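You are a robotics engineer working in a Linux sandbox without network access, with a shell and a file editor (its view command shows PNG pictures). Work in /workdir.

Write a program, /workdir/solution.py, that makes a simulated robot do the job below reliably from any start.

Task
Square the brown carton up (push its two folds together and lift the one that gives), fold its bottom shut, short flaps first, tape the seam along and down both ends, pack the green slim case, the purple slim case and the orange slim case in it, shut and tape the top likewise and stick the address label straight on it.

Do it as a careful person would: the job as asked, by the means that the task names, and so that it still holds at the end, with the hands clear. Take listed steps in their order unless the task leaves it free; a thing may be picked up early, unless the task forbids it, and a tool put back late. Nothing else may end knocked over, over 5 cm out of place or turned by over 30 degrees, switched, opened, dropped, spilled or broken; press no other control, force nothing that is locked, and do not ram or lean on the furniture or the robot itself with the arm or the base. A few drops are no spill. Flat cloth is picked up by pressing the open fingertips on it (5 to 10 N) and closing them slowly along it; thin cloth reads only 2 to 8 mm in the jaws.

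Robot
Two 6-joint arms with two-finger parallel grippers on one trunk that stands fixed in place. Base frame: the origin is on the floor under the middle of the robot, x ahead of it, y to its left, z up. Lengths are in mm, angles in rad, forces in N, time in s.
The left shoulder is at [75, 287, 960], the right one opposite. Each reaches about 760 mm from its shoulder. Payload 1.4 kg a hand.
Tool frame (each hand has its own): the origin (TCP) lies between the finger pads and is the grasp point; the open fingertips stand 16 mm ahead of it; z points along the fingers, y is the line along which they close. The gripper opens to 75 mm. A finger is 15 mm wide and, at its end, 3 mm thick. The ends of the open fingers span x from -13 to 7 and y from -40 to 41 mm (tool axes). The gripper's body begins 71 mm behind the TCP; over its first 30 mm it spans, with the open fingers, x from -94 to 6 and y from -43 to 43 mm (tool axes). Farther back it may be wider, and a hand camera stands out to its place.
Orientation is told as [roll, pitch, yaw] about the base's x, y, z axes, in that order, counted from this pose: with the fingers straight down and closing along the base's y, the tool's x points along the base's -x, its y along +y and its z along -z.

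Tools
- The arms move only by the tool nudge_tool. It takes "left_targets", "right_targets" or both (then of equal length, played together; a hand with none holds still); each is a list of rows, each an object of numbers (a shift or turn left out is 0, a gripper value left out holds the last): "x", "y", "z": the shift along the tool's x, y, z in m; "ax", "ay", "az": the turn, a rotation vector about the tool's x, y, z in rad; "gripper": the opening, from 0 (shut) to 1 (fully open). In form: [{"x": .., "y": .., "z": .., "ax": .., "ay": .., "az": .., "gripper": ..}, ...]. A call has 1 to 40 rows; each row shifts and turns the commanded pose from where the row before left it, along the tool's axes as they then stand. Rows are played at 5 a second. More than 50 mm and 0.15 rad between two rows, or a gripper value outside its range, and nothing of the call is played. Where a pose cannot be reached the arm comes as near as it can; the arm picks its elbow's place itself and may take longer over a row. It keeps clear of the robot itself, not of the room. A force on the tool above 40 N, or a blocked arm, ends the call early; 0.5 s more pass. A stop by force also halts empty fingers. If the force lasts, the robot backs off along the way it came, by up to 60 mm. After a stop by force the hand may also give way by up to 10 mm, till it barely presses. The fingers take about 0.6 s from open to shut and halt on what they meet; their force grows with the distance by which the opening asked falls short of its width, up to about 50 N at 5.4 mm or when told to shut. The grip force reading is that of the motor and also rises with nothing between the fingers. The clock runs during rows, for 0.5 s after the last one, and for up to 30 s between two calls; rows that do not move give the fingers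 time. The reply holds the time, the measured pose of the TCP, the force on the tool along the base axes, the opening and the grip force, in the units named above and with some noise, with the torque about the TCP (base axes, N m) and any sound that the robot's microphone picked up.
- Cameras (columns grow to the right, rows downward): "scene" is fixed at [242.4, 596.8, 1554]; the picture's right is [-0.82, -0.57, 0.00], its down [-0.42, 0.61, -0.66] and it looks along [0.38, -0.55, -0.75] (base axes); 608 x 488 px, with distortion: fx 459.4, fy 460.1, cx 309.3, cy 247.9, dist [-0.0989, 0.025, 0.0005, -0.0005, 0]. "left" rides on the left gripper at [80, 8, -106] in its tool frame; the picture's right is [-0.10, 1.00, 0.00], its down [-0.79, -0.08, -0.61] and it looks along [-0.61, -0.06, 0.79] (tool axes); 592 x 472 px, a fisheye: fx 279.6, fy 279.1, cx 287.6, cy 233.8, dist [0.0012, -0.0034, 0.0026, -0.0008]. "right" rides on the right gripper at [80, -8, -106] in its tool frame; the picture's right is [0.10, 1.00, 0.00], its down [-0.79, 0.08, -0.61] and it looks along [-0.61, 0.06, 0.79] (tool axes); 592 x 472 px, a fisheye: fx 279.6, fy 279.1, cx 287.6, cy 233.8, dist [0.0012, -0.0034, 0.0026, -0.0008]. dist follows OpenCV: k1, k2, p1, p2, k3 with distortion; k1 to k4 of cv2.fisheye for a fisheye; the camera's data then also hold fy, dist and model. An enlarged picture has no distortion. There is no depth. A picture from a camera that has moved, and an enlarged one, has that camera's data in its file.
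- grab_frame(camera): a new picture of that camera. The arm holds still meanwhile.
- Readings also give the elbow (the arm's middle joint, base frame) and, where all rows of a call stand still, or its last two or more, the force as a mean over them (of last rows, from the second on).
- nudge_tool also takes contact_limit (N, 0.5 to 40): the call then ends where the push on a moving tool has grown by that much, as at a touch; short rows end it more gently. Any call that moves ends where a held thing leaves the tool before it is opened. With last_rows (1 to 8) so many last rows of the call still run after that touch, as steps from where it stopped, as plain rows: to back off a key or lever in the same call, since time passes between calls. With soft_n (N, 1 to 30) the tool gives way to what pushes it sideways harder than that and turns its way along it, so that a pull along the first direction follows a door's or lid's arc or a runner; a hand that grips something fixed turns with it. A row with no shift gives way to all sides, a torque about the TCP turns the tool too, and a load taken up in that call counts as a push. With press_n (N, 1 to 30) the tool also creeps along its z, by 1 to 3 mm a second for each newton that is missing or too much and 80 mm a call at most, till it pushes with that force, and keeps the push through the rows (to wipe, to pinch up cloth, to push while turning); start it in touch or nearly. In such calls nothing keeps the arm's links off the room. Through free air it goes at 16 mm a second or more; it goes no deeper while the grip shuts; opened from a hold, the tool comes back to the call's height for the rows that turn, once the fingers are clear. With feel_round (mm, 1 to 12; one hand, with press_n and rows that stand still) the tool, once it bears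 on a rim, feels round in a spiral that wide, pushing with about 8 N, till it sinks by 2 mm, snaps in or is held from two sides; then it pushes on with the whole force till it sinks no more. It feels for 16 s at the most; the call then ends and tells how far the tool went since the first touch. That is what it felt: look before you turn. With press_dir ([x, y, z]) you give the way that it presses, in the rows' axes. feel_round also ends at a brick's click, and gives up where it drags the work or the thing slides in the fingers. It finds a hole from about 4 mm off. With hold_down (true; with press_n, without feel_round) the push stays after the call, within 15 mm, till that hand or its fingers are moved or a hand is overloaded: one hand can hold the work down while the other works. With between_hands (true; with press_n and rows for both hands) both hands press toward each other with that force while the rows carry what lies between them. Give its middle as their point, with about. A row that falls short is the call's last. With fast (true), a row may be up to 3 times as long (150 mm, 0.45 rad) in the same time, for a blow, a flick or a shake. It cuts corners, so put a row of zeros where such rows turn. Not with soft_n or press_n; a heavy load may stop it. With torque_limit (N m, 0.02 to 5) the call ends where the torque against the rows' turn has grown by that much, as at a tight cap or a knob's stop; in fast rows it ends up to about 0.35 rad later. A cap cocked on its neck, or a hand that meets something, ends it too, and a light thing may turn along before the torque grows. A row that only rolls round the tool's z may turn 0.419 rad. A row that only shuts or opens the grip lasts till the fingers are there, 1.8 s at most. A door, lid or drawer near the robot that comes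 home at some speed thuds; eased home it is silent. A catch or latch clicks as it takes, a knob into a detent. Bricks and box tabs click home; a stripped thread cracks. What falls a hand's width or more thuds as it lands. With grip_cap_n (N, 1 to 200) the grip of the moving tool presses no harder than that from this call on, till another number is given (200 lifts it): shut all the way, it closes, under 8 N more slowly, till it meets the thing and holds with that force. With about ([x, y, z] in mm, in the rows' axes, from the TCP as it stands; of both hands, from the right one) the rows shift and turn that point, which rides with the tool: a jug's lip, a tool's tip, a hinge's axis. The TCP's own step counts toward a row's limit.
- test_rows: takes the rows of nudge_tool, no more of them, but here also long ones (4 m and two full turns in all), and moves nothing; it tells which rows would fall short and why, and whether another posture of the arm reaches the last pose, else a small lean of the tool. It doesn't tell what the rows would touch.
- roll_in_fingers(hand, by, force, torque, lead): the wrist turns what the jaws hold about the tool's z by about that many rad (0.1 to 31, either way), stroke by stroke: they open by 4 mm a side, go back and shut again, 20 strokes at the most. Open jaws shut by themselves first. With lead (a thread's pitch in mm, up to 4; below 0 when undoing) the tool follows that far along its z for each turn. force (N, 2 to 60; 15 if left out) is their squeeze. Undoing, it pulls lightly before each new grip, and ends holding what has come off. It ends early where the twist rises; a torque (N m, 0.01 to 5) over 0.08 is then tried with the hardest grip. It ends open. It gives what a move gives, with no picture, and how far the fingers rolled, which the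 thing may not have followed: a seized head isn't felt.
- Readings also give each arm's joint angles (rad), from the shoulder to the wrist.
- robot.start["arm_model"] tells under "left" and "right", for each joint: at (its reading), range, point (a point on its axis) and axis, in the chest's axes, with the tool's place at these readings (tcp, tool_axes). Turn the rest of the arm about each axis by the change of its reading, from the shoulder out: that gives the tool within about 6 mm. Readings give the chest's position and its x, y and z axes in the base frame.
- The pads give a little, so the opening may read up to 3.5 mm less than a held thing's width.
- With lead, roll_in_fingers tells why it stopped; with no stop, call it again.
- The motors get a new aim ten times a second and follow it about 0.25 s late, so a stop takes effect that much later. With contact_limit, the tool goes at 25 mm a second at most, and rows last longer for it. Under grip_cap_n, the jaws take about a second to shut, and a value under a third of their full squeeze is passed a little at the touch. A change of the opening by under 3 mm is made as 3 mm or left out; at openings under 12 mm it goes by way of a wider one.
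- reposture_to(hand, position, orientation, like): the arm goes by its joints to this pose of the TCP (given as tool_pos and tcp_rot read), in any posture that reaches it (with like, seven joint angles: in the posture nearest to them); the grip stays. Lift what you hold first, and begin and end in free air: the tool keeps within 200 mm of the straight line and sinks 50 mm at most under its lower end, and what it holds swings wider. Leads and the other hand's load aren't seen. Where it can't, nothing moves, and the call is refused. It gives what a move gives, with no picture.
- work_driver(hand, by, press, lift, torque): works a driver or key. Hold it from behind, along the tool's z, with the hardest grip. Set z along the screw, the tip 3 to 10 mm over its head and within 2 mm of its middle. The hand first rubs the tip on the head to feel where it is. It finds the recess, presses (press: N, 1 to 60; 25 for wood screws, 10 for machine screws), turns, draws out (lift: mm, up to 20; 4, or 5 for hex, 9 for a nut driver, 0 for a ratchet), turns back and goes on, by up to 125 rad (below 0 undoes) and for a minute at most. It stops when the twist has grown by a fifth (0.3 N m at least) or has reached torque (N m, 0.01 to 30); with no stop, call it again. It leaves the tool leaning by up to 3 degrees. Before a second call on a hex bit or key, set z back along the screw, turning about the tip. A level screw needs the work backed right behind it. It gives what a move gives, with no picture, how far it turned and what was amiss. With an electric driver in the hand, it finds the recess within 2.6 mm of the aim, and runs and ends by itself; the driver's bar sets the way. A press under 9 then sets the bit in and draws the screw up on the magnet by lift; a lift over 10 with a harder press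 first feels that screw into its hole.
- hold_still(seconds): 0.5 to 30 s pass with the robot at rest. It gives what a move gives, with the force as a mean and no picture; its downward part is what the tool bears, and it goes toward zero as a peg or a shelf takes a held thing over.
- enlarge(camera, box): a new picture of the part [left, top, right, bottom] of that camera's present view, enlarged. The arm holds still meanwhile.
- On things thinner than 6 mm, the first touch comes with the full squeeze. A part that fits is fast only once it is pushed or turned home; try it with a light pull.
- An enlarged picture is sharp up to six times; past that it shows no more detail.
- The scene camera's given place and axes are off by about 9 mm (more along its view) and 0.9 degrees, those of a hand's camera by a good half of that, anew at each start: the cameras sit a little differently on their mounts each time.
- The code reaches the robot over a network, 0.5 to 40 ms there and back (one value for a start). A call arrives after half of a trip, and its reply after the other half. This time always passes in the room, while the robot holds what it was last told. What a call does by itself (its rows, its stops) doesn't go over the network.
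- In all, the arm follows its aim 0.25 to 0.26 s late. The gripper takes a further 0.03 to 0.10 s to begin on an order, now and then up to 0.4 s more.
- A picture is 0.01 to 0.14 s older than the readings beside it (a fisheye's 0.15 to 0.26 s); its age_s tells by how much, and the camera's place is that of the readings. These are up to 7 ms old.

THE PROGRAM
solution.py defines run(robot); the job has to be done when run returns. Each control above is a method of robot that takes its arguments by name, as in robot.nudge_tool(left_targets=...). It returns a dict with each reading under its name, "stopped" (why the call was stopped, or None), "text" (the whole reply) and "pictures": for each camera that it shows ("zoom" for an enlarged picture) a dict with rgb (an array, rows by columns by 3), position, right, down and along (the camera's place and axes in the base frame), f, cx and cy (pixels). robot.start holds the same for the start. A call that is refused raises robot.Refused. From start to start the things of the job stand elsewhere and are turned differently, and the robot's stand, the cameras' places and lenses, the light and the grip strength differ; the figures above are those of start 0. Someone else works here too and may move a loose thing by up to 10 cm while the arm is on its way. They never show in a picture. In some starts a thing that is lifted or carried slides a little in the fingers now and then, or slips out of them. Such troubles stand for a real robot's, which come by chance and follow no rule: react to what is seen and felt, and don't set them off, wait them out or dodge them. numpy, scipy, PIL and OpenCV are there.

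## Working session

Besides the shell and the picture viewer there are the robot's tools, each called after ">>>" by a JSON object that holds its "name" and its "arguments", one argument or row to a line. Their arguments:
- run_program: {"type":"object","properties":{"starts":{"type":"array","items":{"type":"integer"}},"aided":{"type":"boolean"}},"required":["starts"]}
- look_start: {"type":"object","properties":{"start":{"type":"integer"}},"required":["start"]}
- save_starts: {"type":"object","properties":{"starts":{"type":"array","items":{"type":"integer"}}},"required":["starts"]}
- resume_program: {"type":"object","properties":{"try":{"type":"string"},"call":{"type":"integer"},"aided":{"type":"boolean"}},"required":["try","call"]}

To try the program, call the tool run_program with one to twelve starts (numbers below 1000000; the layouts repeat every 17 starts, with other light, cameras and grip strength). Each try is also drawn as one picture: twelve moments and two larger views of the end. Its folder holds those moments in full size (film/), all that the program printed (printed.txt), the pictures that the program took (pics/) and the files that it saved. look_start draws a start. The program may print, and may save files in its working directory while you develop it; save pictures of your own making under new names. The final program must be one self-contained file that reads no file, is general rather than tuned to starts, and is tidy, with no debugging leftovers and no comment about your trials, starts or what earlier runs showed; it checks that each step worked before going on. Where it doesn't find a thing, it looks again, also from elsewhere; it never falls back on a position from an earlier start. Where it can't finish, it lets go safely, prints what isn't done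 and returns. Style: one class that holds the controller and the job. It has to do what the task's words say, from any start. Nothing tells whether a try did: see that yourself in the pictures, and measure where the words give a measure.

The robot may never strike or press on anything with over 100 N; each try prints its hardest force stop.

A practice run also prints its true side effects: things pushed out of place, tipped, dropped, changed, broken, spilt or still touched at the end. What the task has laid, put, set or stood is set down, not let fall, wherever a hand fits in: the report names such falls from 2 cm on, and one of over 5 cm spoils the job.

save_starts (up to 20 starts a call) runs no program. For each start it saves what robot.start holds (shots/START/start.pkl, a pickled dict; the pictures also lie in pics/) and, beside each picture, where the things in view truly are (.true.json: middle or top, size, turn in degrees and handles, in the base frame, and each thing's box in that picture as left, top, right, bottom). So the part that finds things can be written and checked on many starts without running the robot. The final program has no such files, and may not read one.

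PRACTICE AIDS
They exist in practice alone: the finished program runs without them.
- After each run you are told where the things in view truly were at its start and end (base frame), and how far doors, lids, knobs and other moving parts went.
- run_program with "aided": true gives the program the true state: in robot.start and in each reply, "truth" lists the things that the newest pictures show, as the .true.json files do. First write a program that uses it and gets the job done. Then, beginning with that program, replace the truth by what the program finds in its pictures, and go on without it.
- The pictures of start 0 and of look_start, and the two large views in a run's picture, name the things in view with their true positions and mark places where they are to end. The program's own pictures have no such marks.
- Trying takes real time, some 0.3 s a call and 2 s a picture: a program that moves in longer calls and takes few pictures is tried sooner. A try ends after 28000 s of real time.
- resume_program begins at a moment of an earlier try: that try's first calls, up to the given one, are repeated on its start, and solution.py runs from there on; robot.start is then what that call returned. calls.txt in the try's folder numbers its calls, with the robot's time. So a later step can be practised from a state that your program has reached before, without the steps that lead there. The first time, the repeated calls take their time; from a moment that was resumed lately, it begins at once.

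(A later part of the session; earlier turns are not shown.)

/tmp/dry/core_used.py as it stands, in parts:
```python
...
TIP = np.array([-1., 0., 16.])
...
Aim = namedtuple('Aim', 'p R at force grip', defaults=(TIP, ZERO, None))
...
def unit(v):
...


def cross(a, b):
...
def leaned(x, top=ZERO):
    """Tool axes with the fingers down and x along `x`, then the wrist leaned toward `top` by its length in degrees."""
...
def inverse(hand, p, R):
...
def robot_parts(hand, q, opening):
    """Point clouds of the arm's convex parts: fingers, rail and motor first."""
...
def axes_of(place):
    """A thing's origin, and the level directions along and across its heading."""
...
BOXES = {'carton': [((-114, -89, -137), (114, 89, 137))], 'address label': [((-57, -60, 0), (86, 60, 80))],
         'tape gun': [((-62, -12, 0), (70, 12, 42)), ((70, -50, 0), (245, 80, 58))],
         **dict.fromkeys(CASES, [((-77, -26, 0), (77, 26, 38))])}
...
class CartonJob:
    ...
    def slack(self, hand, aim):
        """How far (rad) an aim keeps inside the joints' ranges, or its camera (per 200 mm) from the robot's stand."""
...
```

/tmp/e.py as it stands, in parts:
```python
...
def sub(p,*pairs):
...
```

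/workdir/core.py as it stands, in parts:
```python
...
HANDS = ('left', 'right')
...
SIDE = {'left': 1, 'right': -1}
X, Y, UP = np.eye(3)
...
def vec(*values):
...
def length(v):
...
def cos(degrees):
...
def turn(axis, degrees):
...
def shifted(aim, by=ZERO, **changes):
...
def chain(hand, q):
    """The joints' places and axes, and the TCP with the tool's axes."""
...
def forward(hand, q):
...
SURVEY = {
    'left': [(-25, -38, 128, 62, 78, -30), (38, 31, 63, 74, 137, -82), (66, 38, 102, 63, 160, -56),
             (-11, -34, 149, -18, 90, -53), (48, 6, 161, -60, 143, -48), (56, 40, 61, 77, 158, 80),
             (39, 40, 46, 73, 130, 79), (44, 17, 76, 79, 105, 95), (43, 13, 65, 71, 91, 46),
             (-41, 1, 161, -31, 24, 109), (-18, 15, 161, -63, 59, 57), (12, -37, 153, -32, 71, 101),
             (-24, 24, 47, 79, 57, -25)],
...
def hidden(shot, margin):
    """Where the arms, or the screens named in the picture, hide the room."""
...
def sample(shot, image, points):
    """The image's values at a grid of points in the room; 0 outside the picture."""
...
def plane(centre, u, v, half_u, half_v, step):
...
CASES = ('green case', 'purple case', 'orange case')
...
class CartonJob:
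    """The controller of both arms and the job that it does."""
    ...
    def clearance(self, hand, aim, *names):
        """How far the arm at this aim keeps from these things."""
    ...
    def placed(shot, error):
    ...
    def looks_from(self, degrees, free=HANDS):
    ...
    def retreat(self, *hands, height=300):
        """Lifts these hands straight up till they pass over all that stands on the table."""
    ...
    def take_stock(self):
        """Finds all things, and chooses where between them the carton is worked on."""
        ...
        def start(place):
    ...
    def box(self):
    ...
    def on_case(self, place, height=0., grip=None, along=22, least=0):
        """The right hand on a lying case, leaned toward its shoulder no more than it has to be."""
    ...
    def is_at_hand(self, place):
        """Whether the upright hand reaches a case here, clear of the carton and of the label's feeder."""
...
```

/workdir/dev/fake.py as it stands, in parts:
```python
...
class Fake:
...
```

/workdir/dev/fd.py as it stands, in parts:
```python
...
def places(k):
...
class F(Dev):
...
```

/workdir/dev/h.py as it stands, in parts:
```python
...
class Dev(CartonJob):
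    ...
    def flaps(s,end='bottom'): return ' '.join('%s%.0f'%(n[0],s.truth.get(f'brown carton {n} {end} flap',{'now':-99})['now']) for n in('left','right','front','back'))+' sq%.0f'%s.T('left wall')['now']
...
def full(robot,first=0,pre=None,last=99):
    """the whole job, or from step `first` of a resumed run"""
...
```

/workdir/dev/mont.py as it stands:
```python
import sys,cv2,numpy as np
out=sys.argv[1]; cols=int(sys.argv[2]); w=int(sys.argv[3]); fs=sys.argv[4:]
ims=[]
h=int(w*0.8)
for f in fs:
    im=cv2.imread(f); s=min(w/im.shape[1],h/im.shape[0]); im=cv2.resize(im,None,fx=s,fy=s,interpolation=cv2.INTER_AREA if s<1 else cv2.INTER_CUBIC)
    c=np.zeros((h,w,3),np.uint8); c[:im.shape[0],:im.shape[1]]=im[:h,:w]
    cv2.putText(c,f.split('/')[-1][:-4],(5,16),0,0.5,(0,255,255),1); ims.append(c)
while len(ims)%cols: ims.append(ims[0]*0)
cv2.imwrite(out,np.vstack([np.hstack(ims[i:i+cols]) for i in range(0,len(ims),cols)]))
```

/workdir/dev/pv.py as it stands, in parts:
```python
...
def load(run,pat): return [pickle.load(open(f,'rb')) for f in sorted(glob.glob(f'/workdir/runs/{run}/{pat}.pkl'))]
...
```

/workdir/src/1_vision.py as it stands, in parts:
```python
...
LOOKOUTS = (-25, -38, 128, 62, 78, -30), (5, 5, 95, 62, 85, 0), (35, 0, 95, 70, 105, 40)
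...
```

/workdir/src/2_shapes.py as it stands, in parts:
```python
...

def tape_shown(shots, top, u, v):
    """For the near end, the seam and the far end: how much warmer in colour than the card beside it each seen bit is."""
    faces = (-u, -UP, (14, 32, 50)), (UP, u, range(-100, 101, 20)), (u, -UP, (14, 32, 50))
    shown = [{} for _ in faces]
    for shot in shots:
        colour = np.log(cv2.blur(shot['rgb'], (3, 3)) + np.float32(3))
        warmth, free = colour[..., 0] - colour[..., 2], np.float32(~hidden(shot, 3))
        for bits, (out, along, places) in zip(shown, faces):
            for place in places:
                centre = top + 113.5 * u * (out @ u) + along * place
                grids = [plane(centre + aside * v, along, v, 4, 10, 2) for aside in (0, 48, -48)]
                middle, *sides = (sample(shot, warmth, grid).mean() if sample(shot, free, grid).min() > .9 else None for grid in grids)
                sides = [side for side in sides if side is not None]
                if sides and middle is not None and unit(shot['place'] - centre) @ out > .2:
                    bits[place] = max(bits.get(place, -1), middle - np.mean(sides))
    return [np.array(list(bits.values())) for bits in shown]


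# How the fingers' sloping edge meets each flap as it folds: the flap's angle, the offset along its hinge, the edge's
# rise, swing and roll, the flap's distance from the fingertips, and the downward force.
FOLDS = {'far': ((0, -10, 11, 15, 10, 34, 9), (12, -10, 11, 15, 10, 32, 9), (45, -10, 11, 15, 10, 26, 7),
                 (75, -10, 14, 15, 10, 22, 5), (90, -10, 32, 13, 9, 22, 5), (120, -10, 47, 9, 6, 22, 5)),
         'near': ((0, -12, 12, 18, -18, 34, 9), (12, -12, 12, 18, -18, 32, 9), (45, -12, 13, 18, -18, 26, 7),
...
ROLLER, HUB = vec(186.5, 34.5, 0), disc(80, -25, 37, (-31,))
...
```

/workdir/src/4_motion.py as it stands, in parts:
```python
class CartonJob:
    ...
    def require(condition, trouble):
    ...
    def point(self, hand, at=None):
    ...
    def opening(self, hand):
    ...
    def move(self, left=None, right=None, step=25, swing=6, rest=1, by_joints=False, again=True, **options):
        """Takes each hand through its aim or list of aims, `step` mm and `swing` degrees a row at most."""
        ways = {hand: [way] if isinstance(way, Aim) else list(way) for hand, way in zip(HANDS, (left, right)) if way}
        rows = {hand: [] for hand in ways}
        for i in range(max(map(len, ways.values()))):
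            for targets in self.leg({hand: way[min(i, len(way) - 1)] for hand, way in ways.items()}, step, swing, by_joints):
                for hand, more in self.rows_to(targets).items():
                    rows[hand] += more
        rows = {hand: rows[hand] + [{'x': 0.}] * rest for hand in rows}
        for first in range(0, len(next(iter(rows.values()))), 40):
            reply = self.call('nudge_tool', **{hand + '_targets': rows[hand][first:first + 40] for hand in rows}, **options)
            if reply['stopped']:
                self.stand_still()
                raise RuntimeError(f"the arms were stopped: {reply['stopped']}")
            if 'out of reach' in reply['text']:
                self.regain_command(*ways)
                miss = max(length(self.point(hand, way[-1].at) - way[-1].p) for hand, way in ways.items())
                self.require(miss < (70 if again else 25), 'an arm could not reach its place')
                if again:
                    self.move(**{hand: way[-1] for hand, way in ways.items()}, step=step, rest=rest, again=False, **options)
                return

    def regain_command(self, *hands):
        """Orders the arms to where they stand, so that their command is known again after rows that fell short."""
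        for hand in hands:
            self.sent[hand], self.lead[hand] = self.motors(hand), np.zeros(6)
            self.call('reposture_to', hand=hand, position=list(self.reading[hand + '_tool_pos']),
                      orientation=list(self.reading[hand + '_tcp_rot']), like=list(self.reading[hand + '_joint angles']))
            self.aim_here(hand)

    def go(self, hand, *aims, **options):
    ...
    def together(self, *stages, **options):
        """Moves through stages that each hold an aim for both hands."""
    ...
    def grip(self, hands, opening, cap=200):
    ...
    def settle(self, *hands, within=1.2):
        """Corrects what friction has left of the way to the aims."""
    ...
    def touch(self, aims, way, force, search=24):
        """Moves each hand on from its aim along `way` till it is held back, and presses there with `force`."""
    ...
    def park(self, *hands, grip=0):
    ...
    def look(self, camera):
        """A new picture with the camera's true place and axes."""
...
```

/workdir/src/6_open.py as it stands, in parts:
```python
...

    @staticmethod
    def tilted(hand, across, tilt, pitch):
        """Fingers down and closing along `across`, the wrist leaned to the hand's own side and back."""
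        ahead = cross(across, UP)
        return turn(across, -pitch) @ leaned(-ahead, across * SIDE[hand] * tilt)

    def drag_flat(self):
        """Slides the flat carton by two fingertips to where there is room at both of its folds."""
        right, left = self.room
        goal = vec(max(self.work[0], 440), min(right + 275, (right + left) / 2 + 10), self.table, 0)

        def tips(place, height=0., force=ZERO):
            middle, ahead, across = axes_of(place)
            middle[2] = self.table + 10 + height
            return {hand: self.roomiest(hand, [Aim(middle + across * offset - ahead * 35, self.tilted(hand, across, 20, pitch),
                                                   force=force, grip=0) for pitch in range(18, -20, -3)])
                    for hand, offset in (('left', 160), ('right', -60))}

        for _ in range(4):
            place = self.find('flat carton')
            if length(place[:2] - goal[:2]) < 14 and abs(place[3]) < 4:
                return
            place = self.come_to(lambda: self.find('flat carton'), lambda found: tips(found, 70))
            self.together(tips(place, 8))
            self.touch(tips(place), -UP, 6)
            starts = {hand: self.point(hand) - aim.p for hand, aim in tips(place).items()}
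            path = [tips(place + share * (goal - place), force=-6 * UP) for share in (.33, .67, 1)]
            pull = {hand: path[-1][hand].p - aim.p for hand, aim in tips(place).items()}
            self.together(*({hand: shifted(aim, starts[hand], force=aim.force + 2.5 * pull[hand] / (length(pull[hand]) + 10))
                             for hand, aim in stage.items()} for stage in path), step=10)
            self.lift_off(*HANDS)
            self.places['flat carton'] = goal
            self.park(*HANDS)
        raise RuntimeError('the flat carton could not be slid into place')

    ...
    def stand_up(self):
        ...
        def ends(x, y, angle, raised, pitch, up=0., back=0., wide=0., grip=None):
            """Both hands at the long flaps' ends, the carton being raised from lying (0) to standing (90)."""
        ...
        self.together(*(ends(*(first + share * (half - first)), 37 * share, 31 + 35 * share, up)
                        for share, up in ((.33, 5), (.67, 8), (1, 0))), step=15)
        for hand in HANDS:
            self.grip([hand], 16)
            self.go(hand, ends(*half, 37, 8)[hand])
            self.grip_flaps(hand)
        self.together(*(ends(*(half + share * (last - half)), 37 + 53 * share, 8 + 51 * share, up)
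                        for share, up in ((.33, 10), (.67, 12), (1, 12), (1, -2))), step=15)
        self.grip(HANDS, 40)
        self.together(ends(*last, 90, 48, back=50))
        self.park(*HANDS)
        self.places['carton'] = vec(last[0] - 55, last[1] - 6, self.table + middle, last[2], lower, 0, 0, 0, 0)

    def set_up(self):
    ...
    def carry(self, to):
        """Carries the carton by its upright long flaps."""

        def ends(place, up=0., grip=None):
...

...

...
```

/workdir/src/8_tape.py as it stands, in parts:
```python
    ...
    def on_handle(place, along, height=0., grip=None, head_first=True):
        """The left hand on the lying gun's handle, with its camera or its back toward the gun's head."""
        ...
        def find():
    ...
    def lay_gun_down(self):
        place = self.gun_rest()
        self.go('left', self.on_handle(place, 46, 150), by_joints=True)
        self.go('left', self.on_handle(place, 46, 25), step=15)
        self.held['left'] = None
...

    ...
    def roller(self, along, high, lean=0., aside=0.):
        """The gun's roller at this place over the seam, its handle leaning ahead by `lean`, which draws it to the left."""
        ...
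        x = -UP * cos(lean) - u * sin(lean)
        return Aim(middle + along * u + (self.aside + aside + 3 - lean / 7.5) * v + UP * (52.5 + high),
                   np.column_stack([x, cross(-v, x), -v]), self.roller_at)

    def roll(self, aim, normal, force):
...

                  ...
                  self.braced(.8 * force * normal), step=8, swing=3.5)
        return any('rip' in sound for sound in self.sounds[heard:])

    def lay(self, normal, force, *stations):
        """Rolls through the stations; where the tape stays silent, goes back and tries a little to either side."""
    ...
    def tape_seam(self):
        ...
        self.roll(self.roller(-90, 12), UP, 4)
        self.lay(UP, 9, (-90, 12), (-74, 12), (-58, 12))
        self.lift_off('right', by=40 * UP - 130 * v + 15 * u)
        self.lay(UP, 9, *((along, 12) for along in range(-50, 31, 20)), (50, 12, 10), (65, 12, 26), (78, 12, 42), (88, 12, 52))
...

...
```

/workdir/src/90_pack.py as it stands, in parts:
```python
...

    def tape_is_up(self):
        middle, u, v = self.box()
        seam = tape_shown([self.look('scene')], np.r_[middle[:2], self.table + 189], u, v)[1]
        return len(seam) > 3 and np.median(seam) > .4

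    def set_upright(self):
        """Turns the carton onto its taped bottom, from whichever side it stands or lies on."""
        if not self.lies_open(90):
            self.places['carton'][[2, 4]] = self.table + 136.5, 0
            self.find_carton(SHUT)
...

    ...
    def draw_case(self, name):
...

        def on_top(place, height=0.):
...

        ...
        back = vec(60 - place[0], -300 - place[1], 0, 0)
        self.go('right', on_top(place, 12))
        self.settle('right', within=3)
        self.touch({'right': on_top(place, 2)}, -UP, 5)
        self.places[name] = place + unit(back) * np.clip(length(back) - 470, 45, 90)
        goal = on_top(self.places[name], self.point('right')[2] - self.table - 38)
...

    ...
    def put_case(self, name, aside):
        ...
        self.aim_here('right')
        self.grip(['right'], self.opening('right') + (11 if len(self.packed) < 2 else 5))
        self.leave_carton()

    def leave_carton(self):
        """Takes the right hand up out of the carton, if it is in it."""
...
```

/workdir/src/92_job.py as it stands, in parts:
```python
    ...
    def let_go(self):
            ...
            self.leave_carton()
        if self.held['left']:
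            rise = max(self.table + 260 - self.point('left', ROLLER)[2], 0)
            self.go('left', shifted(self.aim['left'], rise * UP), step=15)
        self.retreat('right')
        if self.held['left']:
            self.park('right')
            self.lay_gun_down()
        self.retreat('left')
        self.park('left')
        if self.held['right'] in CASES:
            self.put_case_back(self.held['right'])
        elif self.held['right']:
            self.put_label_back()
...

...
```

```bash
cd /workdir; cat src/1_vision.py | sed -n '1,142p' | grep -n "def \|^[A-Z_]* = " ; sed -n '/^def robot_parts/,/^def features\|^def sightings/p' src/1_vision.py | head -60; python3 dev/mont.py dev/a.png 2 608 runs/103_start19/p412_scene.png runs/103_start14/p570_scene.png
```

```text
4:SURVEY = {
16:LOOKOUTS = (-25, -38, 128, 62, 78, -30), (5, 5, 95, 62, 85, 0), (35, 0, 95, 70, 105, 40)
18:SPREAD = np.array([[.03] * 6 + [4.] * 3 + [.006] * 3 + [.005]] * 2 + [[0.] * 6 + [7.] * 3 + [.01] * 3 + [.005]])
21:def pixels(shot, local):
35:def project(shot, points):
39:def rays(shot, where):
48:def block(xs, ys, zs):
52:def rod(a, b, radius):
58:def robot_parts(hand, q, opening):
73:def hidden(shot, margin):
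86:def features(shot):
96:def matches(a, b):
112:def sightings(shots):
116:    def root(key):
136:def ray_misses(origins, directions, landmark, weights):
def robot_parts(hand, q, opening):
    """Point clouds of the arm's convex parts: fingers, rail and motor first."""
    places, axes, p, R = chain(hand, q)
    profile = ((16, -5, 2), (-12, -31, 7), (-33, -50, 16), (-51, -95, 24), (-70, -95, 26))
    parts = [np.vstack([block((x, 7), (s * opening / 2, s * (opening / 2 + thick)), (z,)) for z, x, thick in pair])
             for s in (1, -1) for pair in zip(profile, profile[1:])]
    parts += [block((-97, -45, 7), (-44, 0, 44), (-68, -92)), rod(vec(-46, 0, -90), vec(-46, 0, -200), 34),
              rod(vec(-20, 8 * SIDE[hand], -126), vec(105, 8 * SIDE[hand], -126), 22)]
    links = [rod(places[i] - 30 * unit(places[i + 1] - places[i]), places[i + 1] + 30 * unit(places[i + 1] - places[i]), 52)
             for i in (1, 2, 3)]
    bend = places[2] + turn(axes[2], -45) @ (places[3] - places[2]) * .3
    links.append(np.vstack([rod(places[2], bend, 55), rod(bend, places[3], 45)]))
    return [part @ R.T + p for part in parts] + links


def hidden(shot, margin):
    """Where the arms, or the screens named in the picture, hide the room."""
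    mask = np.zeros(shot['rgb'].shape[:2], np.uint8)
    parts = [part for hand, (q, opening) in shot['arms'].items()
             for part in robot_parts(hand, q, opening)[:9 if hand == shot['camera'] else None]]
    for part in parts + shot.get('screens', []):
        local = (part - shot['place']) @ shot['axes']
        local = local[local[:, 2] > .1 * np.linalg.norm(local, axis=1)]
        if len(local) > 2:
            cv2.fillConvexPoly(mask, cv2.convexHull(pixels(shot, local).astype(np.int32)), 1)
    return cv2.dilate(mask, np.ones((2 * margin + 1,) * 2, np.uint8)) > 0


def features(shot):
```

View /workdir/dev/a.png

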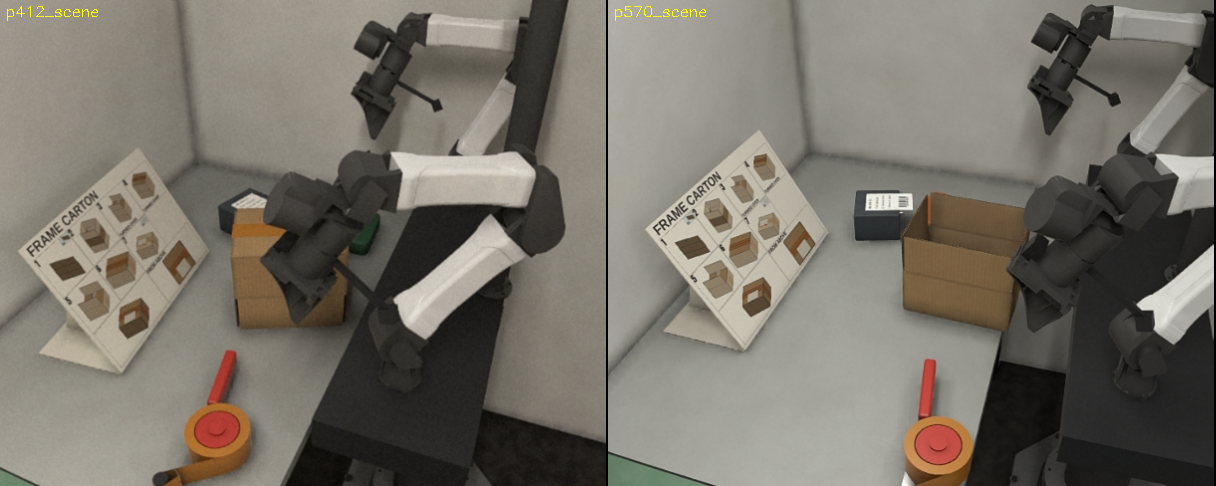

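```bash
cd /workdir; sed -n 1,19p src/1_vision.py; cat > dev/t2.py <<'E'
from core import *
import pickle,glob
np.set_printoptions(precision=2,suppress=True,linewidth=200)
P=[SURVEY['left'][0],(-45,-38,128,62,78,-30),(-65,-38,128,62,78,-30),(-25,-60,140,70,78,-30),(-10,-70,150,70,78,-30),(0,-80,160,60,90,0)]
for p in P:
    q=np.radians(p); pp,R=forward('left',q); print(p,pp.round(),'cam',(pp+R@vec(85,0,-126)).round(),'elbow',chain('left',q)[0][2].round())
ks=sorted(int(f.split('/')[-2]) for f in glob.glob('/workdir/shots/*/start.pkl'))
for k in ks:
    st=pickle.load(open(f'/workdir/shots/{k}/start.pkl','rb')); sh=st['pictures']['scene']
    sh=dict(sh,place=np.array(sh['position']),axes=np.c_[sh['right'],sh['down'],sh['along']],stretch=0,camera='scene')
    o=[]
    for p in P:
        sh['arms']={'left':(np.radians(p),0)}; m=np.float32(hidden(sh,3))
        g=plane(vec(390,60,930),*turn(UP,23)[:,:2].T,115,90,10); g2=plane(vec(390,60,845),*turn(UP,23)[:,:2].T,115,90,10); g3=plane(vec(400,390,770),X,Y,60,120,10)
        o.append('%3d %3d %3d'%tuple(100*sample(sh,m,x).mean() for x in(g,g2,g3)))
    print('%3d'%k,sh['place'].round(),' | '.join(o))
E
dev/py dev/t2.py
```

```text
# Joint angles (degrees) from which the cameras are calibrated; the first is the resting place.
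SURVEY = {
    'left': [(-25, -38, 128, 62, 78, -30), (38, 31, 63, 74, 137, -82), (66, 38, 102, 63, 160, -56),
             (-11, -34, 149, -18, 90, -53), (48, 6, 161, -60, 143, -48), (56, 40, 61, 77, 158, 80),
             (39, 40, 46, 73, 130, 79), (44, 17, 76, 79, 105, 95), (43, 13, 65, 71, 91, 46),
             (-41, 1, 161, -31, 24, 109), (-18, 15, 161, -63, 59, 57), (12, -37, 153, -32, 71, 101),
             (-24, 24, 47, 79, 57, -25)],
    'right': [(0, -25, 116, 66, 75, 0), (52, 46, 61, 57, 149, -70), (66, 32, 49, 78, 160, -20),
              (43, -26, 107, 42, 94, -68), (3, -26, 104, 50, 55, -87), (59, 27, 145, -78, 142, -88),
              (46, 34, 137, -66, 103, -76), (-10, -37, 149, -3, 61, -32), (48, 16, 135, -63, 77, 82),
              (-12, -1, 115, 70, 17, 72), (40, 30, 54, 73, 75, 92), (60, 14, 85, 60, 112, 107),
              (55, 57, 43, 59, 148, 44)]}
# Further postures from which either hand looks for what did not show.
LOOKOUTS = (-25, -38, 128, 62, 78, -30), (5, 5, 95, 62, 85, 0), (35, 0, 95, 70, 105, 40)
# Likely size of each camera's errors: six joint offsets, shift and twist of the mount, focal length.
SPREAD = np.array([[.03] * 6 + [4.] * 3 + [.006] * 3 + [.005]] * 2 + [[0.] * 6 + [7.] * 3 + [.01] * 3 + [.005]])

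(-25, -38, 128, 62, 78, -30) [231. 365. 997.] cam [  94.  376. 1064.] elbow [ -69.  240. 1168.]
(-45, -38, 128, 62, 78, -30) [198. 420. 997.] cam [  66.  383. 1064.] elbow [ -41.  199. 1168.]
(-65, -38, 128, 62, 78, -30) [149. 459. 997.] cam [  37.  381. 1064.] elbow [  -0.  171. 1168.]
(-25, -60, 140, 70, 78, -30) [165. 335. 966.] cam [  27.  345. 1028.] elbow [-129.  212. 1092.]
(-10, -70, 150, 70, 78, -30) [151. 303. 924.] cam [ 20. 349. 986.] elbow [-165.  260. 1050.]
(0, -80, 160, 60, 90, 0) [172. 300. 895.] cam [ 26. 300. 937.] elbow [-180.  300. 1006.]
  0 [ 242.  597. 1554.]   0   0   0 |   0   0   0 |   0   0   0 |   0   0   0 |   0   0   0 |   0   0   0
  1 [ -82.  901. 2202.]   3  15   0 |   0   4   5 |   0   0   0 |   0   0   0 |   0   0   0 |   0   0   0
  2 [ 165.  723. 1407.]  25  47   0 |   1  17   0 |   0   0   0 |   0   1   0 |   0   0   0 |   0   0   0
  3 [ 346.  591. 1528.]   0   0   0 |   0   0   0 |   0   0   0 |   0   0   0 |   0   0   0 |   0   0   0
  4 [ 192.  602. 1555.]   0   2   0 |   0   0   0 |   0   0   0 |   0   0   0 |   0   0   0 |   0   0   0
  5 [  45.  960. 2218.]   0   4   0 |   0   0   0 |   0   0   0 |   0   0   0 |   0   0   0 |   0   0   0
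  6 [  24.  944. 2278.]   0   4   0 |   0   0   0 |   0   0   0 |   0   0   0 |   0   0   0 |   0   0   0
  7 [ -27.  653. 1877.]   2  16  11 |   0   1  17 |   0   0   0 |   0   0   0 |   0   0   0 |   0   0   0
  8 [-324.  474. 1478.] 100 100  37 | 100 100  45 | 100  99  68 |  85 100  22 |  48  81   9 |   4  44  12
  9 [ 286.  717. 1382.]   3   8   0 |   0   0   0 |   0   0   0 |   0   0   0 |   0   0   0 |   0   0   0
 10 [ 170.  514. 1558.]   0   0   6 |   0   0   0 |   0   0   0 |   0   0   0 |   0   0   0 |   0   0   0
 11 [  96.  978. 1640.]  22  43   0 |   3  18   0 |   0   0   0 |   0   2   0 |   0   0   0 |   0   0   0
 12 [ 275.  808. 1373.]   8   5   0 |   0   0   0 |   0   0   0 |   0   0   0 |   0   0   0 |   0   0   0
 13 [  99. 1193. 2037.]   5  19   0 |   0   1   0 |   0   0   0 |   0   0   0 |   0   0   0 |   0   0   0
 14 [ 222.  999. 1588.]   9  18   0 |   0   5   0 |   0   0   0 |   0   0   0 |   0   0   0 |   0   0   0
 15 [ 131. 1026. 1638.]  17  35   0 |   0  15   0 |   0   0   0 |   0   0   0 |   0   0   0 |   0   0   0
 16 [ 368.  678. 1450.]   0   0   0 |   0   0   0 |   0   0   0 |   0   0   0 |   0   0   0 |   0   0   0
```

```bash
cd /workdir; cat > dev/t3.py <<'E'
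from core import *
import pickle,glob
np.set_printoptions(precision=2,suppress=True,linewidth=200)
sh0=pickle.load(open('/workdir/runs/103_start19/p409_left.pkl','rb'))
P=[SURVEY['left'][0],(-55,-38,128,62,78,-60),(-55,-38,128,62,78,-75),(-55,-38,128,62,78,-90),(-50,-50,135,66,78,-75),(-50,-50,135,66,100,-80),(-50,-50,135,66,60,-80),(-40,-58,140,66,78,-70)]
st={k:pickle.load(open(f'/workdir/shots/{k}/start.pkl','rb'))['pictures']['scene'] for k in(1,2,7,11,13,14,15)}
for p in P:
    q=np.radians(p); pp,R=forward('left',q); sh=CartonJob.placed(dict(sh0,angles=q,arms={'left':(q,0)}),np.zeros(13)); m=1-np.float32(hidden(sh,3))
    vis=[100*sample(sh,m,plane(vec(*c),X,Y,a,b,10)).mean() for c,a,b in(((390,60,930),115,90),((390,60,760),115,90),((400,400,770),60,120),((480,460,770),150,60),((470,170,745),135,190))]
    o=[]
    for k,s in st.items():
        s=dict(s,place=np.array(s['position']),axes=np.c_[s['right'],s['down'],s['along']],stretch=0,camera='scene',arms={'left':(q,0)}); m=np.float32(hidden(s,3))
        o.append('%d/%d'%tuple(100*sample(s,m,plane(vec(390,60,z),*turn(UP,23)[:,:2].T,115,90,10)).mean() for z in(930,845)))
    print(p,pp.round(),'cam',sh['place'].round(),'elbow',chain('left',q)[0][2].round(),np.round(vis),*o)
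E
dev/py dev/t3.py
```

```text
(-25, -38, 128, 62, 78, -30) [231. 365. 997.] cam [ 111.  383. 1050.] elbow [ -69.  240. 1168.] [100. 100. 100. 100. 100.] 3/15 25/47 2/16 22/43 5/19 9/18 17/35
(-55, -38, 128, 62, 78, -60) [ 171.  464. 1002.] cam [  55.  458. 1065.] elbow [ -22.  183. 1168.] [100. 100. 100.  70. 100.] 0/1 0/1 0/0 0/3 0/0 0/0 0/2
(-55, -38, 128, 62, 78, -75) [ 173.  474. 1006.] cam [  62.  487. 1077.] elbow [ -22.  183. 1168.] [ 60. 100.  97.  69.  97.] 0/1 0/0 0/0 0/2 0/0 0/0 0/3
(-55, -38, 128, 62, 78, -90) [ 178.  483. 1011.] cam [  77.  512. 1092.] elbow [ -22.  183. 1168.] [ 4. 91. 83. 86. 60.] 0/1 0/0 0/0 0/3 0/0 0/0 0/4
(-50, -50, 135, 66, 78, -75) [161. 431. 991.] cam [  51.  453. 1061.] elbow [ -57.  160. 1130.] [ 23. 100.  93.  97.  82.] 0/0 0/1 0/0 0/2 0/0 0/0 0/2
(-50, -50, 135, 66, 100, -80) [ 109.  470. 1006.] cam [  23.  460. 1106.] elbow [ -57.  160. 1130.] [47. 25.  3.  3.  5.] 0/0 0/0 0/0 0/0 0/0 0/0 0/0
(-50, -50, 135, 66, 60, -80) [202. 398. 997.] cam [  89.  452. 1040.] elbow [ -57.  160. 1130.] [ 78. 100. 100. 100. 100.] 0/0 0/8 0/0 0/10 0/1 0/0 0/6
(-40, -58, 140, 66, 78, -70) [169. 399. 977.] cam [  58.  433. 1041.] elbow [ -96.  169. 1100.] [  5. 100.  96. 100.  80.] 0/0 0/2 0/0 0/4 0/0 0/0 0/1
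```

```bash
cd /workdir; cat > dev/t4.py <<'E'
from fd import *
for k in range(17):
    s=F(Fake(k)); s.nopics=1; s.bad={}; s.cnt=0; s.places=places(k); s.take_stock(); s.places['carton']=vec(*s.packing[:2],792,0,90,0,0,0,0)
    o=f'{k:2d} pack{I(s.packing[:2])} L{I(s.places["address label"][[0,1,3]])}'
    for n in CASES:
        p=s.places[n]; a=s.on_case(p,0,68)
        o+=f" | {n[0]}{I(p[[0,1,3]])} lean{np.degrees(np.arccos(-a.R[2,2])):.0f} c{s.clearance('right',a,'carton'):.0f} f{s.clearance('right',a,'address label'):.0f} o{s.clearance('right',a,*[m for m in CASES if m!=n]):.0f}"+('' if s.is_at_hand(p) else ' ***')
    print(o)
E
cd dev; python3 t4.py; cd ..; dev/py dev/lay2.py 0 1 2 3 7 8 14 15 16
```

```text
 0 pack[415,15] L[705,-180,0] | g[399,-202,-61] lean0 c36 f161 o22 | p[501,-175,-90] lean0 c27 f87 o22 | o[604,-195,71] lean10 c36 f-3 o18 ***
 1 pack[385,15] L[542,-197,-29] | g[240,-240,-87] lean0 c88 f120 o16 | p[324,-247,-86] lean0 c96 f63 o16 | o[419,-191,-74] lean0 c31 f-6 o25 ***
 2 pack[385,27] L[542,-159,-17] | g[278,-229,-87] lean0 c89 f108 o6 | p[351,-175,-90] lean0 c39 f55 o6 | o[428,-169,81] lean0 c27 f-5 o6 ***
 3 pack[393,15] L[720,-280,2] | g[365,-257,-88] lean0 c107 f237 o27 | p[467,-264,-88] lean0 c115 f135 o27 | o[626,-216,99] lean10 c74 f-7 o52 ***
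 4 pack[385,15] L[605,-180,0] | g[317,-175,-90] lean0 c27 f171 o16 | p[401,-175,-90] lean0 c27 f87 o16 | o[485,-175,-90] lean0 c27 f5 o16 ***
 5 pack[385,38] L[595,-196,34] | g[329,-151,-91] lean0 c26 f95 o14 | p[409,-195,-92] lean0 c69 f36 o12 | o[487,-153,-88] lean0 c28 f-15 o9 ***
 6 pack[385,15] L[666,-165,-25] | g[299,-258,-104] lean0 c100 f181 o27 | p[405,-214,-85] lean0 c62 f92 o17 | o[536,-206,-105] lean0 c47 f-1 o44 ***
 7 pack[385,15] L[555,-230,0] | g[267,-225,-90] lean0 c72 f171 o16 | p[351,-225,-90] lean0 c74 f87 o16 | o[435,-225,-90] lean0 c77 f5 o16 ***
 8 pack[385,50] L[470,218,14] | g[320,-18,-43] lean0 c-75 f105 o14 *** | p[402,20,-39] lean0 c-89 f44 o16 *** | o[565,44,174] lean24 c-79 f77 o26 ***
 9 pack[385,15] L[727,-215,-21] | g[353,-253,-96] lean0 c101 f213 o16 | p[445,-263,-79] lean0 c107 f122 o18 | o[582,-227,-90] lean2 c79 f12 o50
10 pack[385,15] L[625,-260,7] | g[377,-252,94] lean0 c101 f124 o16 | p[458,-203,-85] lean0 c51 f41 o11 | o[538,-222,-88] lean0 c73 f-20 o10 ***
11 pack[385,15] L[655,-180,0] | g[343,-229,-107] lean0 c69 f177 o27 | p[451,-175,-90] lean0 c27 f87 o16 | o[535,-175,-90] lean0 c27 f5 o16 ***
12 pack[385,33] L[651,-179,40] | g[318,-255,87] lean0 c122 f154 o45 | p[437,-316,-121] lean0 c167 f107 o36 | o[492,-133,26] lean0 c13 f4 o51 ***
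13 pack[385,49] L[626,-148,0] | g[343,-290,97] lean0 c171 f163 o35 | p[433,-161,-79] lean0 c39 f71 o30 | o[541,-141,-85] lean0 c29 f-20 o31 ***
14 pack[385,19] L[629,-176,18] | g[363,-171,84] lean0 c23 f110 o16 | p[458,-237,-85] lean0 c90 f50 o6 | o[533,-243,-90] lean0 c98 f-6 o6 ***
15 pack[385,29] L[625,-177,-24] | g[306,-162,-98] lean0 c22 f175 o15 | p[440,-188,-172] lean0 c58 f23 o65 | o[641,48,-72] lean36 c-17 f20 o83 ***
16 pack[415,15] L[655,-230,0] | g[367,-225,-90] lean0 c75 f171 o16 | p[451,-225,-90] lean0 c77 f87 o16 | o[535,-225,-90] lean0 c77 f5 o16 ***
```

View /workdir/dev/a.png

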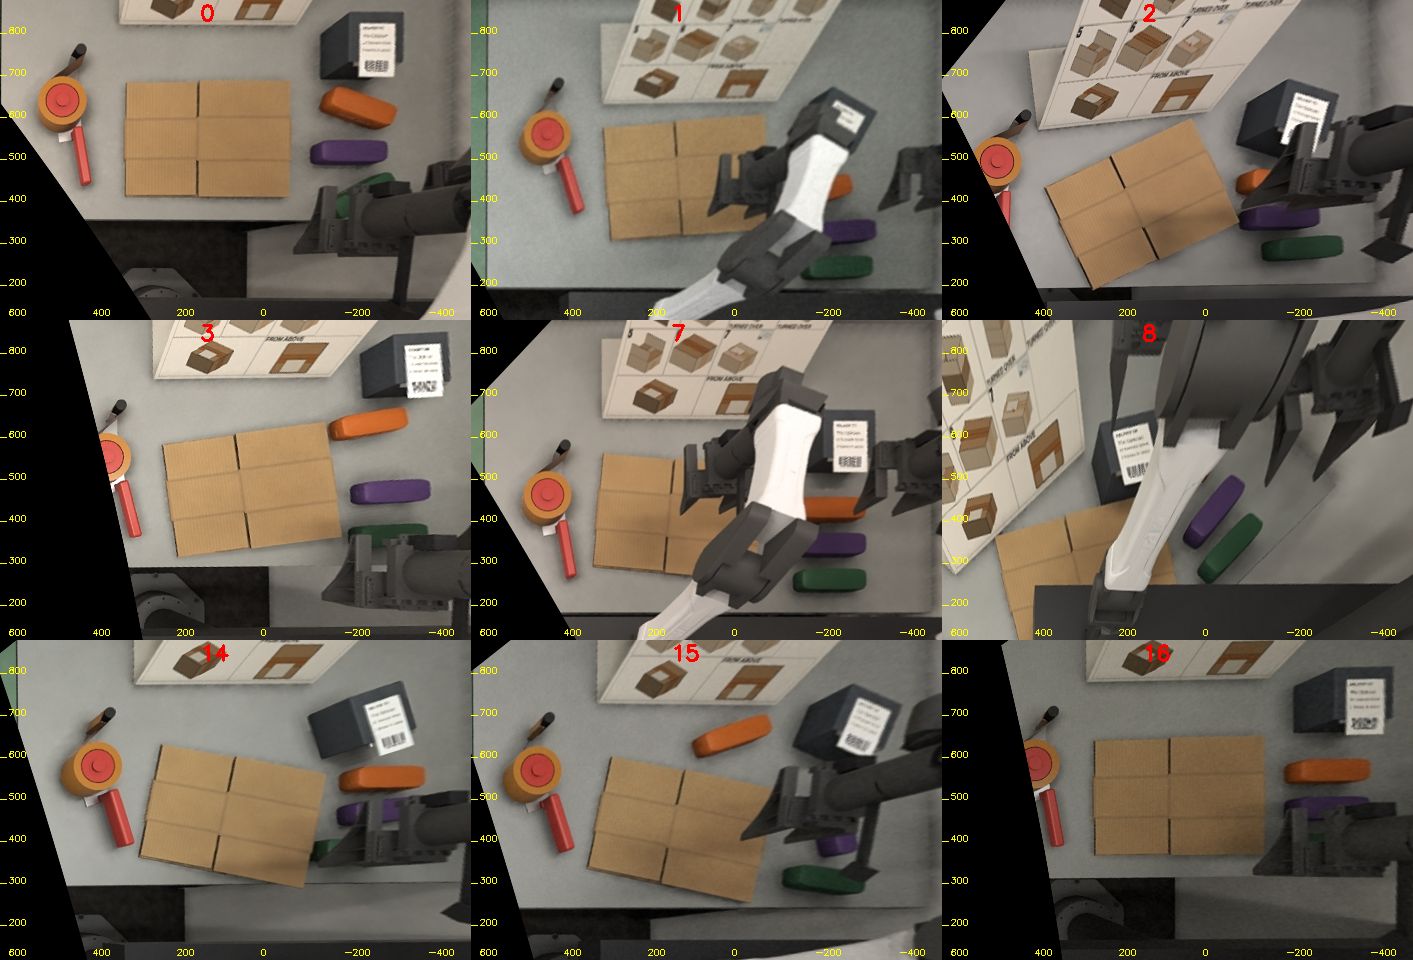

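```bash
cd /workdir; cat > dev/t4.py <<'E'
from fd import *
import core_used as C
C.BOXES['address label']=[((-33,-60,0),(86,60,76)),((-57,-38,70),(-33,38,80))]
for k in range(17):
    s=F(Fake(k)); s.nopics=1; s.bad={}; s.cnt=0; s.places=places(k); s.take_stock(); s.places['carton']=vec(*s.packing[:2],792,0,90,0,0,0,0)
    p=s.places['orange case']; m,a,_=axes_of(p); back=unit((60-m[0],-300-m[1],0)); a*=np.sign(a@(.6*back-Y)); side=cross(UP,a); side*=np.sign(side@back); m[2]=756
    o=f'{k:2d} '
    for al in(22,50,-50):
        for roll in(0,8,16,22):
            aim=Aim(m+al*a,leaned(a,roll*side),TIP,grip=66)
            pts=np.vstack([(w[:,None]*q+(1-w[:,None])*q[:,None][j]) for q in robot_parts('right',inverse('right',aim.p-aim.R@aim.at,aim.R),66)[:9] for j in range(len(q)) for w in [np.full(len(q),x) for x in (0,.25,.5)]])
            L=(pts-s.places['address label'][:3])@turn(UP,s.places['address label'][3])
            c=min(np.linalg.norm(np.maximum(np.maximum(lo-L,L-hi),0),axis=1).min() for lo,hi in np.array(C.BOXES['address label'],float))
            o+=' %3d%s'%(c,' ' if s.slack('right',aim)>.03 else '*')
        o+=' |'
    print(o)
E
cd dev; python3 t4.py
```

```text
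 0    0*   0*   1    7  |   0*   0    7   14  |  25*  12*   4*   0* |
 1    0    6   15   22  |   0    6   16   18  |  42   50   58   64  |
 2    0    4   15   22  |   0    7   15   22  |   0   10   21   28  |
 3   12*   3*   3    5  |   9*   0*   0    0  |  66*  59*  61   61  |
 4    6   18   28   35  |   6   18   28   35  |  11   20   30   37  |
 5    0    5   13   14  |   0    0    4   10  |  42   48   53   54  |
 6    0    8   18   26  |   3   11   22   31  |   0*   8   18   25  |
 7    6   18   28   35  |   6   18   28   35  |  11   20   30   37  |
 8   98*  98* 101*  99* |  85*  84*  87*  84* | 130* 132* 135* 133* |
 9   21*  32   43   51  |  21   32   43   51  |  46*  46   56   63  |
10    0    0    0    0  |   0    0    0    0  |  25   26   29   30  |
11    6   18   28   35  |   6   18   28   35  |  11   20   30   37  |
12    9   20   31   40  |  33   37   45   51  |   0*   9*  20*  28* |
13    0    0    0    0  |   0    0    0    0  |   3*  12   13   14  |
14    0    0    9   16  |   0    5   15   23  |   0    0    0    3  |
15   75*  82*  91*  97* |  54*  60*  68*  73* | 125* 135* 146* 154* |
16    6   18   28   35  |   6   18   28   35  |  11   20   30   37  |
```

```bash
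cd /workdir/dev; cat e.py; python3 - <<'E'
from e import *
sub('1_vision.py',"'left': [(-25, -38, 128, 62, 78, -30), (38,","'left': [(-55, -38, 128, 62, 78, -60), (38,")
sub('2_shapes.py',('def tape_shown','\n\n\n# How the fingers'),'''def tape_shown(shots, top, u, v):
    """For the near end, the seam and the far end: how much warmer in colour than the card beside it each seen bit is."""
    faces = (-u, -UP, (12, 26, 40)), (UP, u, range(-100, 101, 20)), (u, -UP, (12, 26, 40))
    shown = [{} for _ in faces]
    for shot in shots:
        colour = np.log(cv2.blur(shot['rgb'], (3, 3)) + np.float32(3)) - np.float32(shot['table'])
        warmth = colour[..., 0] - colour[..., 2]
        carton = np.float32(~hidden(shot, 3) & (warmth > .15))
        for bits, (out, along, places) in zip(shown, faces):
            for place in places:
                centre = top + 113.5 * u * (out @ u) + along * place
                grids = [plane(centre + aside * v, along, v, 3, 10, 2) for aside in (0, 48, -48)]
                middle, *sides = (np.median(sample(shot, warmth, grid)) if sample(shot, carton, grid).mean() > .8 else None
                                  for grid in grids)
                sides = [side for side in sides if side is not None]
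                if sides and middle is not None and unit(shot['place'] - centre) @ out > .2:
                    bits[place] = max(bits.get(place, -1), middle - np.mean(sides))
    return [np.array(list(bits.values())) for bits in shown]''')
sub('4_motion.py','''        rows = {hand: [] for hand in ways}
        for i in range(max''','''        if self.held['left'] and 'left' in ways:
            ways['left'][-1:] = self.from_below(ways['left'][-1])
        rows = {hand: [] for hand in ways}
        for i in range(max''',
'''    def regain_command(self''','''    @staticmethod
    def from_below(aim):
        """The end of the gun's way. Where it hangs upright it comes from below, or else its sag reads as a blocked arm."""
        hangs = aim.R[2, 0] < -cos(20) and aim.force[2] > -3.9
        return [aim._replace(p=aim.p - 4 * UP), aim] if hangs else [aim]

    def regain_command(self''')
sub('6_open.py','''        for _ in range(4):
            place = self.find('flat carton')
            if length(place[:2] - goal[:2]) < 14 and abs(place[3]) < 4:''','''        for within in (14, 18, 22, 26):
            place = self.find('flat carton')
            if length(place[:2] - goal[:2]) < within and abs(place[3]) < .3 * within:''',
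'''        """Carries the carton by its upright long flaps."""''','''        """Carries the carton by its upright long flaps, and bends them out a little so that the short ones pass."""''',
'''        self.grip(HANDS, 40)
        self.together(ends(goal, 60))''','''        self.grip(HANDS, 40)
        upright, v = np.r_[goal[:7], 0, 0], axes_of(goal)[2]
        self.together({hand: shifted(aim, 35 * SIDE[hand] * v, force=2.5 * SIDE[hand] * v) for hand, aim in ends(upright).items()},
                      step=10, rest=3)
        self.together(ends(upright), ends(upright, 60), step=15)''')
sub('8_tape.py','self.aside + aside + 3 - lean / 7.5','self.aside + aside + 1 - lean / 10',
'''        self.go('left', self.on_handle(place, 46, 150), by_joints=True)
''','''        self.go('left', self.on_handle(place, 46, 170), by_joints=True)
''',
'''        self.lay(UP, 9, (-90, 12), (-74, 12), (-58, 12))
''','''        heard = len(self.sounds)
        self.lay(UP, 9, (-90, 12), (-74, 12), (-58, 12))
        self.require(self.unrolled(heard), 'the tape did not take')
''',
'''        return any('rip' in sound for sound in self.sounds[heard:])
''','''        return self.unrolled(heard)

    def unrolled(self, since):
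        return any('rip' in sound for sound in self.sounds[since:])
''')
sub('90_pack.py',('    def tape_is_up','\n\n    def set_upright'),'''    def tape_is_up(self):
        middle, u, v = self.box()
        top = np.r_[middle[:2], self.table + 189]
        seam = tape_shown([self.look('scene')], top, u, v)[1]
        if len(seam) < 6:
            seam = tape_shown(self.looks_from(LOOKOUTS[2]), top, u, v)[1]
            self.park(*HANDS)
        self.require(len(seam) > 3, 'the top of the carton does not show')
        return np.median(seam) > .35''',
'''        self.go('right', on_top(place, 12))
        self.settle('right', within=3)
        self.touch({'right': on_top(place, 2)}, -UP, 5)
''','''        place = place - 4 * unit(back)
        self.go('right', on_top(place, 12))
        self.settle('right', within=3)
        self.touch({'right': on_top(place, -4)}, -UP, 5)
''',
'''        self.grip(['right'], self.opening('right') + (11 if len(self.packed) < 2 else 5))
        self.leave_carton()
''','''        self.grip(['right'], self.opening('right') + 11 if len(self.packed) < 2 else max(self.opening('right') + 5, 52))
        self.leave_carton()
        self.grip(['right'], 0, 25)
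        if self.opening('right') > 20:
            self.held['right'] = name
            raise RuntimeError(f'the {name} stuck in the fingers')
''')
sub('92_job.py',('''        if self.held['left']:
            rise''',"        self.retreat('left')\n"),'''        if self.held['left']:
            rise = max(self.box()[0][2] + 150 - self.point('left', ROLLER)[2], 0)
            upright = self.aim['left'].R[2, 0] < -.4
            self.go('left', shifted(self.aim['left'], UP * (rise if upright else min(rise, 40))), step=15)
            self.retreat('right')
            self.park('right')
            if upright:
                self.go('left', self.roller(-80, 80, aside=110))
            self.regain_command('left')
            self.lay_gun_down()
        self.retreat('right')
''')
E
cd ..; python3 dev/build.py; python3 dev/tp.py 103_start9 103_start17:0135 103_start6 103_start14 103_start11 103_start19
```

```text
import re,glob
def sub(p,*pairs):
    p='/workdir/src/'+p; s=open(p).read()
    for a,b in zip(pairs[::2],pairs[1::2]):
        if isinstance(a,tuple):
            i=s.index(a[0]); j=s.index(a[1],i) if a[1] else len(s); s=s[:i]+b+s[j:]
        else:
            assert a in s,(p,a[:70]); s=s.replace(a,b)
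    open(p,'w').write(s)
103_start9 0 426 False [1.01 0.93 0.68] [0.73 0.67 0.65 0.62 0.62 0.63 0.63 0.64 0.7  0.64 0.67] [0.35 0.3  0.29]
103_start9 1 456 False [0.91 0.88 0.7 ] [0.74 0.69 0.64 0.62 0.62 0.62 0.62 0.62 0.7  0.64 0.66] [0.36 0.3  0.3 ]
103_start9 2 599 False [0.98 0.94 0.7 ] [0.78 0.71 0.67 0.64 0.63 0.62 0.63 0.64 0.73 0.65 0.65] [0.33 0.3  0.29]
103_start9 3 629 False [0.93 0.85 0.56] [0.75 0.7  0.65 0.64 0.62 0.62 0.63 0.64 0.74 0.67 0.64] [0.34 0.3  0.3 ]
103_start9 4 794 False [0.96 0.94 0.53] [0.75 0.7  0.65 0.64 0.62 0.62 0.64 0.64 0.75 0.66 0.65] [0.34 0.3  0.3 ]
103_start9 5 824 True [0.93 0.95 0.86] [0.76 0.71 0.66 0.63 0.62 0.62 0.64 0.62 0.74 0.68 0.66] [0.36 0.31 0.3 ]
103_start9 6 1230 True [0.97 0.86 0.81] [0.69 0.66 0.65 0.66 0.67 0.65 0.66 0.69 0.66 0.67 0.26] [0.32 0.28 0.26]
103_start17 0 418 True [0.98 0.98 0.95] [0.48 0.68 0.66 0.67 0.66 0.66 0.66 0.67 0.68 0.67 0.7 ] [0.31 0.29 0.28]
103_start17 1 851 False [0.9  0.94 0.88] [0.68 0.68 0.67 0.68 0.68 0.68 0.67 0.68 0.67 0.7  0.14] [0.29 0.26 0.24]
103_start17 3 1029 False [0.9  0.9  0.91] [0.48 0.67 0.67 0.67 0.67 0.67 0.66 0.68 0.68 0.69 0.11] [0.29 0.26 0.24]
103_start17 5 1203 False [0.91 0.89 0.91] [0.39 0.67 0.67 0.68 0.67 0.67 0.68 0.67 0.68 0.7  0.1 ] [0.28 0.24 0.22]
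103_start6 0 413 True [0.93 0.87 0.85] [0.63 0.63 0.64 0.61 0.6  0.59 0.59 0.6  0.67 0.61 0.63] [0.29 0.25 0.25]
103_start6 1 832 True [0.87 0.83 0.81] [0.63 0.62 0.63 0.61 0.61 0.61 0.59 0.59 0.64 0.6  0.62] [0.28 0.24 0.22]
103_start14 0 405 True [1.02 0.94 0.92] [0.71 0.69 0.65 0.64 0.65 0.65 0.65 0.65 0.66 0.67 0.69] [0.3  0.22 0.2 ]
103_start11 0 670 True [1.08 1.14 1.03] [0.36 0.67 0.69 0.7  0.8  0.73 0.71 0.41] [0.3  0.29 0.27]
103_start19 0 392 True [1.   0.93 0.91] [0.7  0.64 0.67 0.19] [0.4  0.35 0.33]
```

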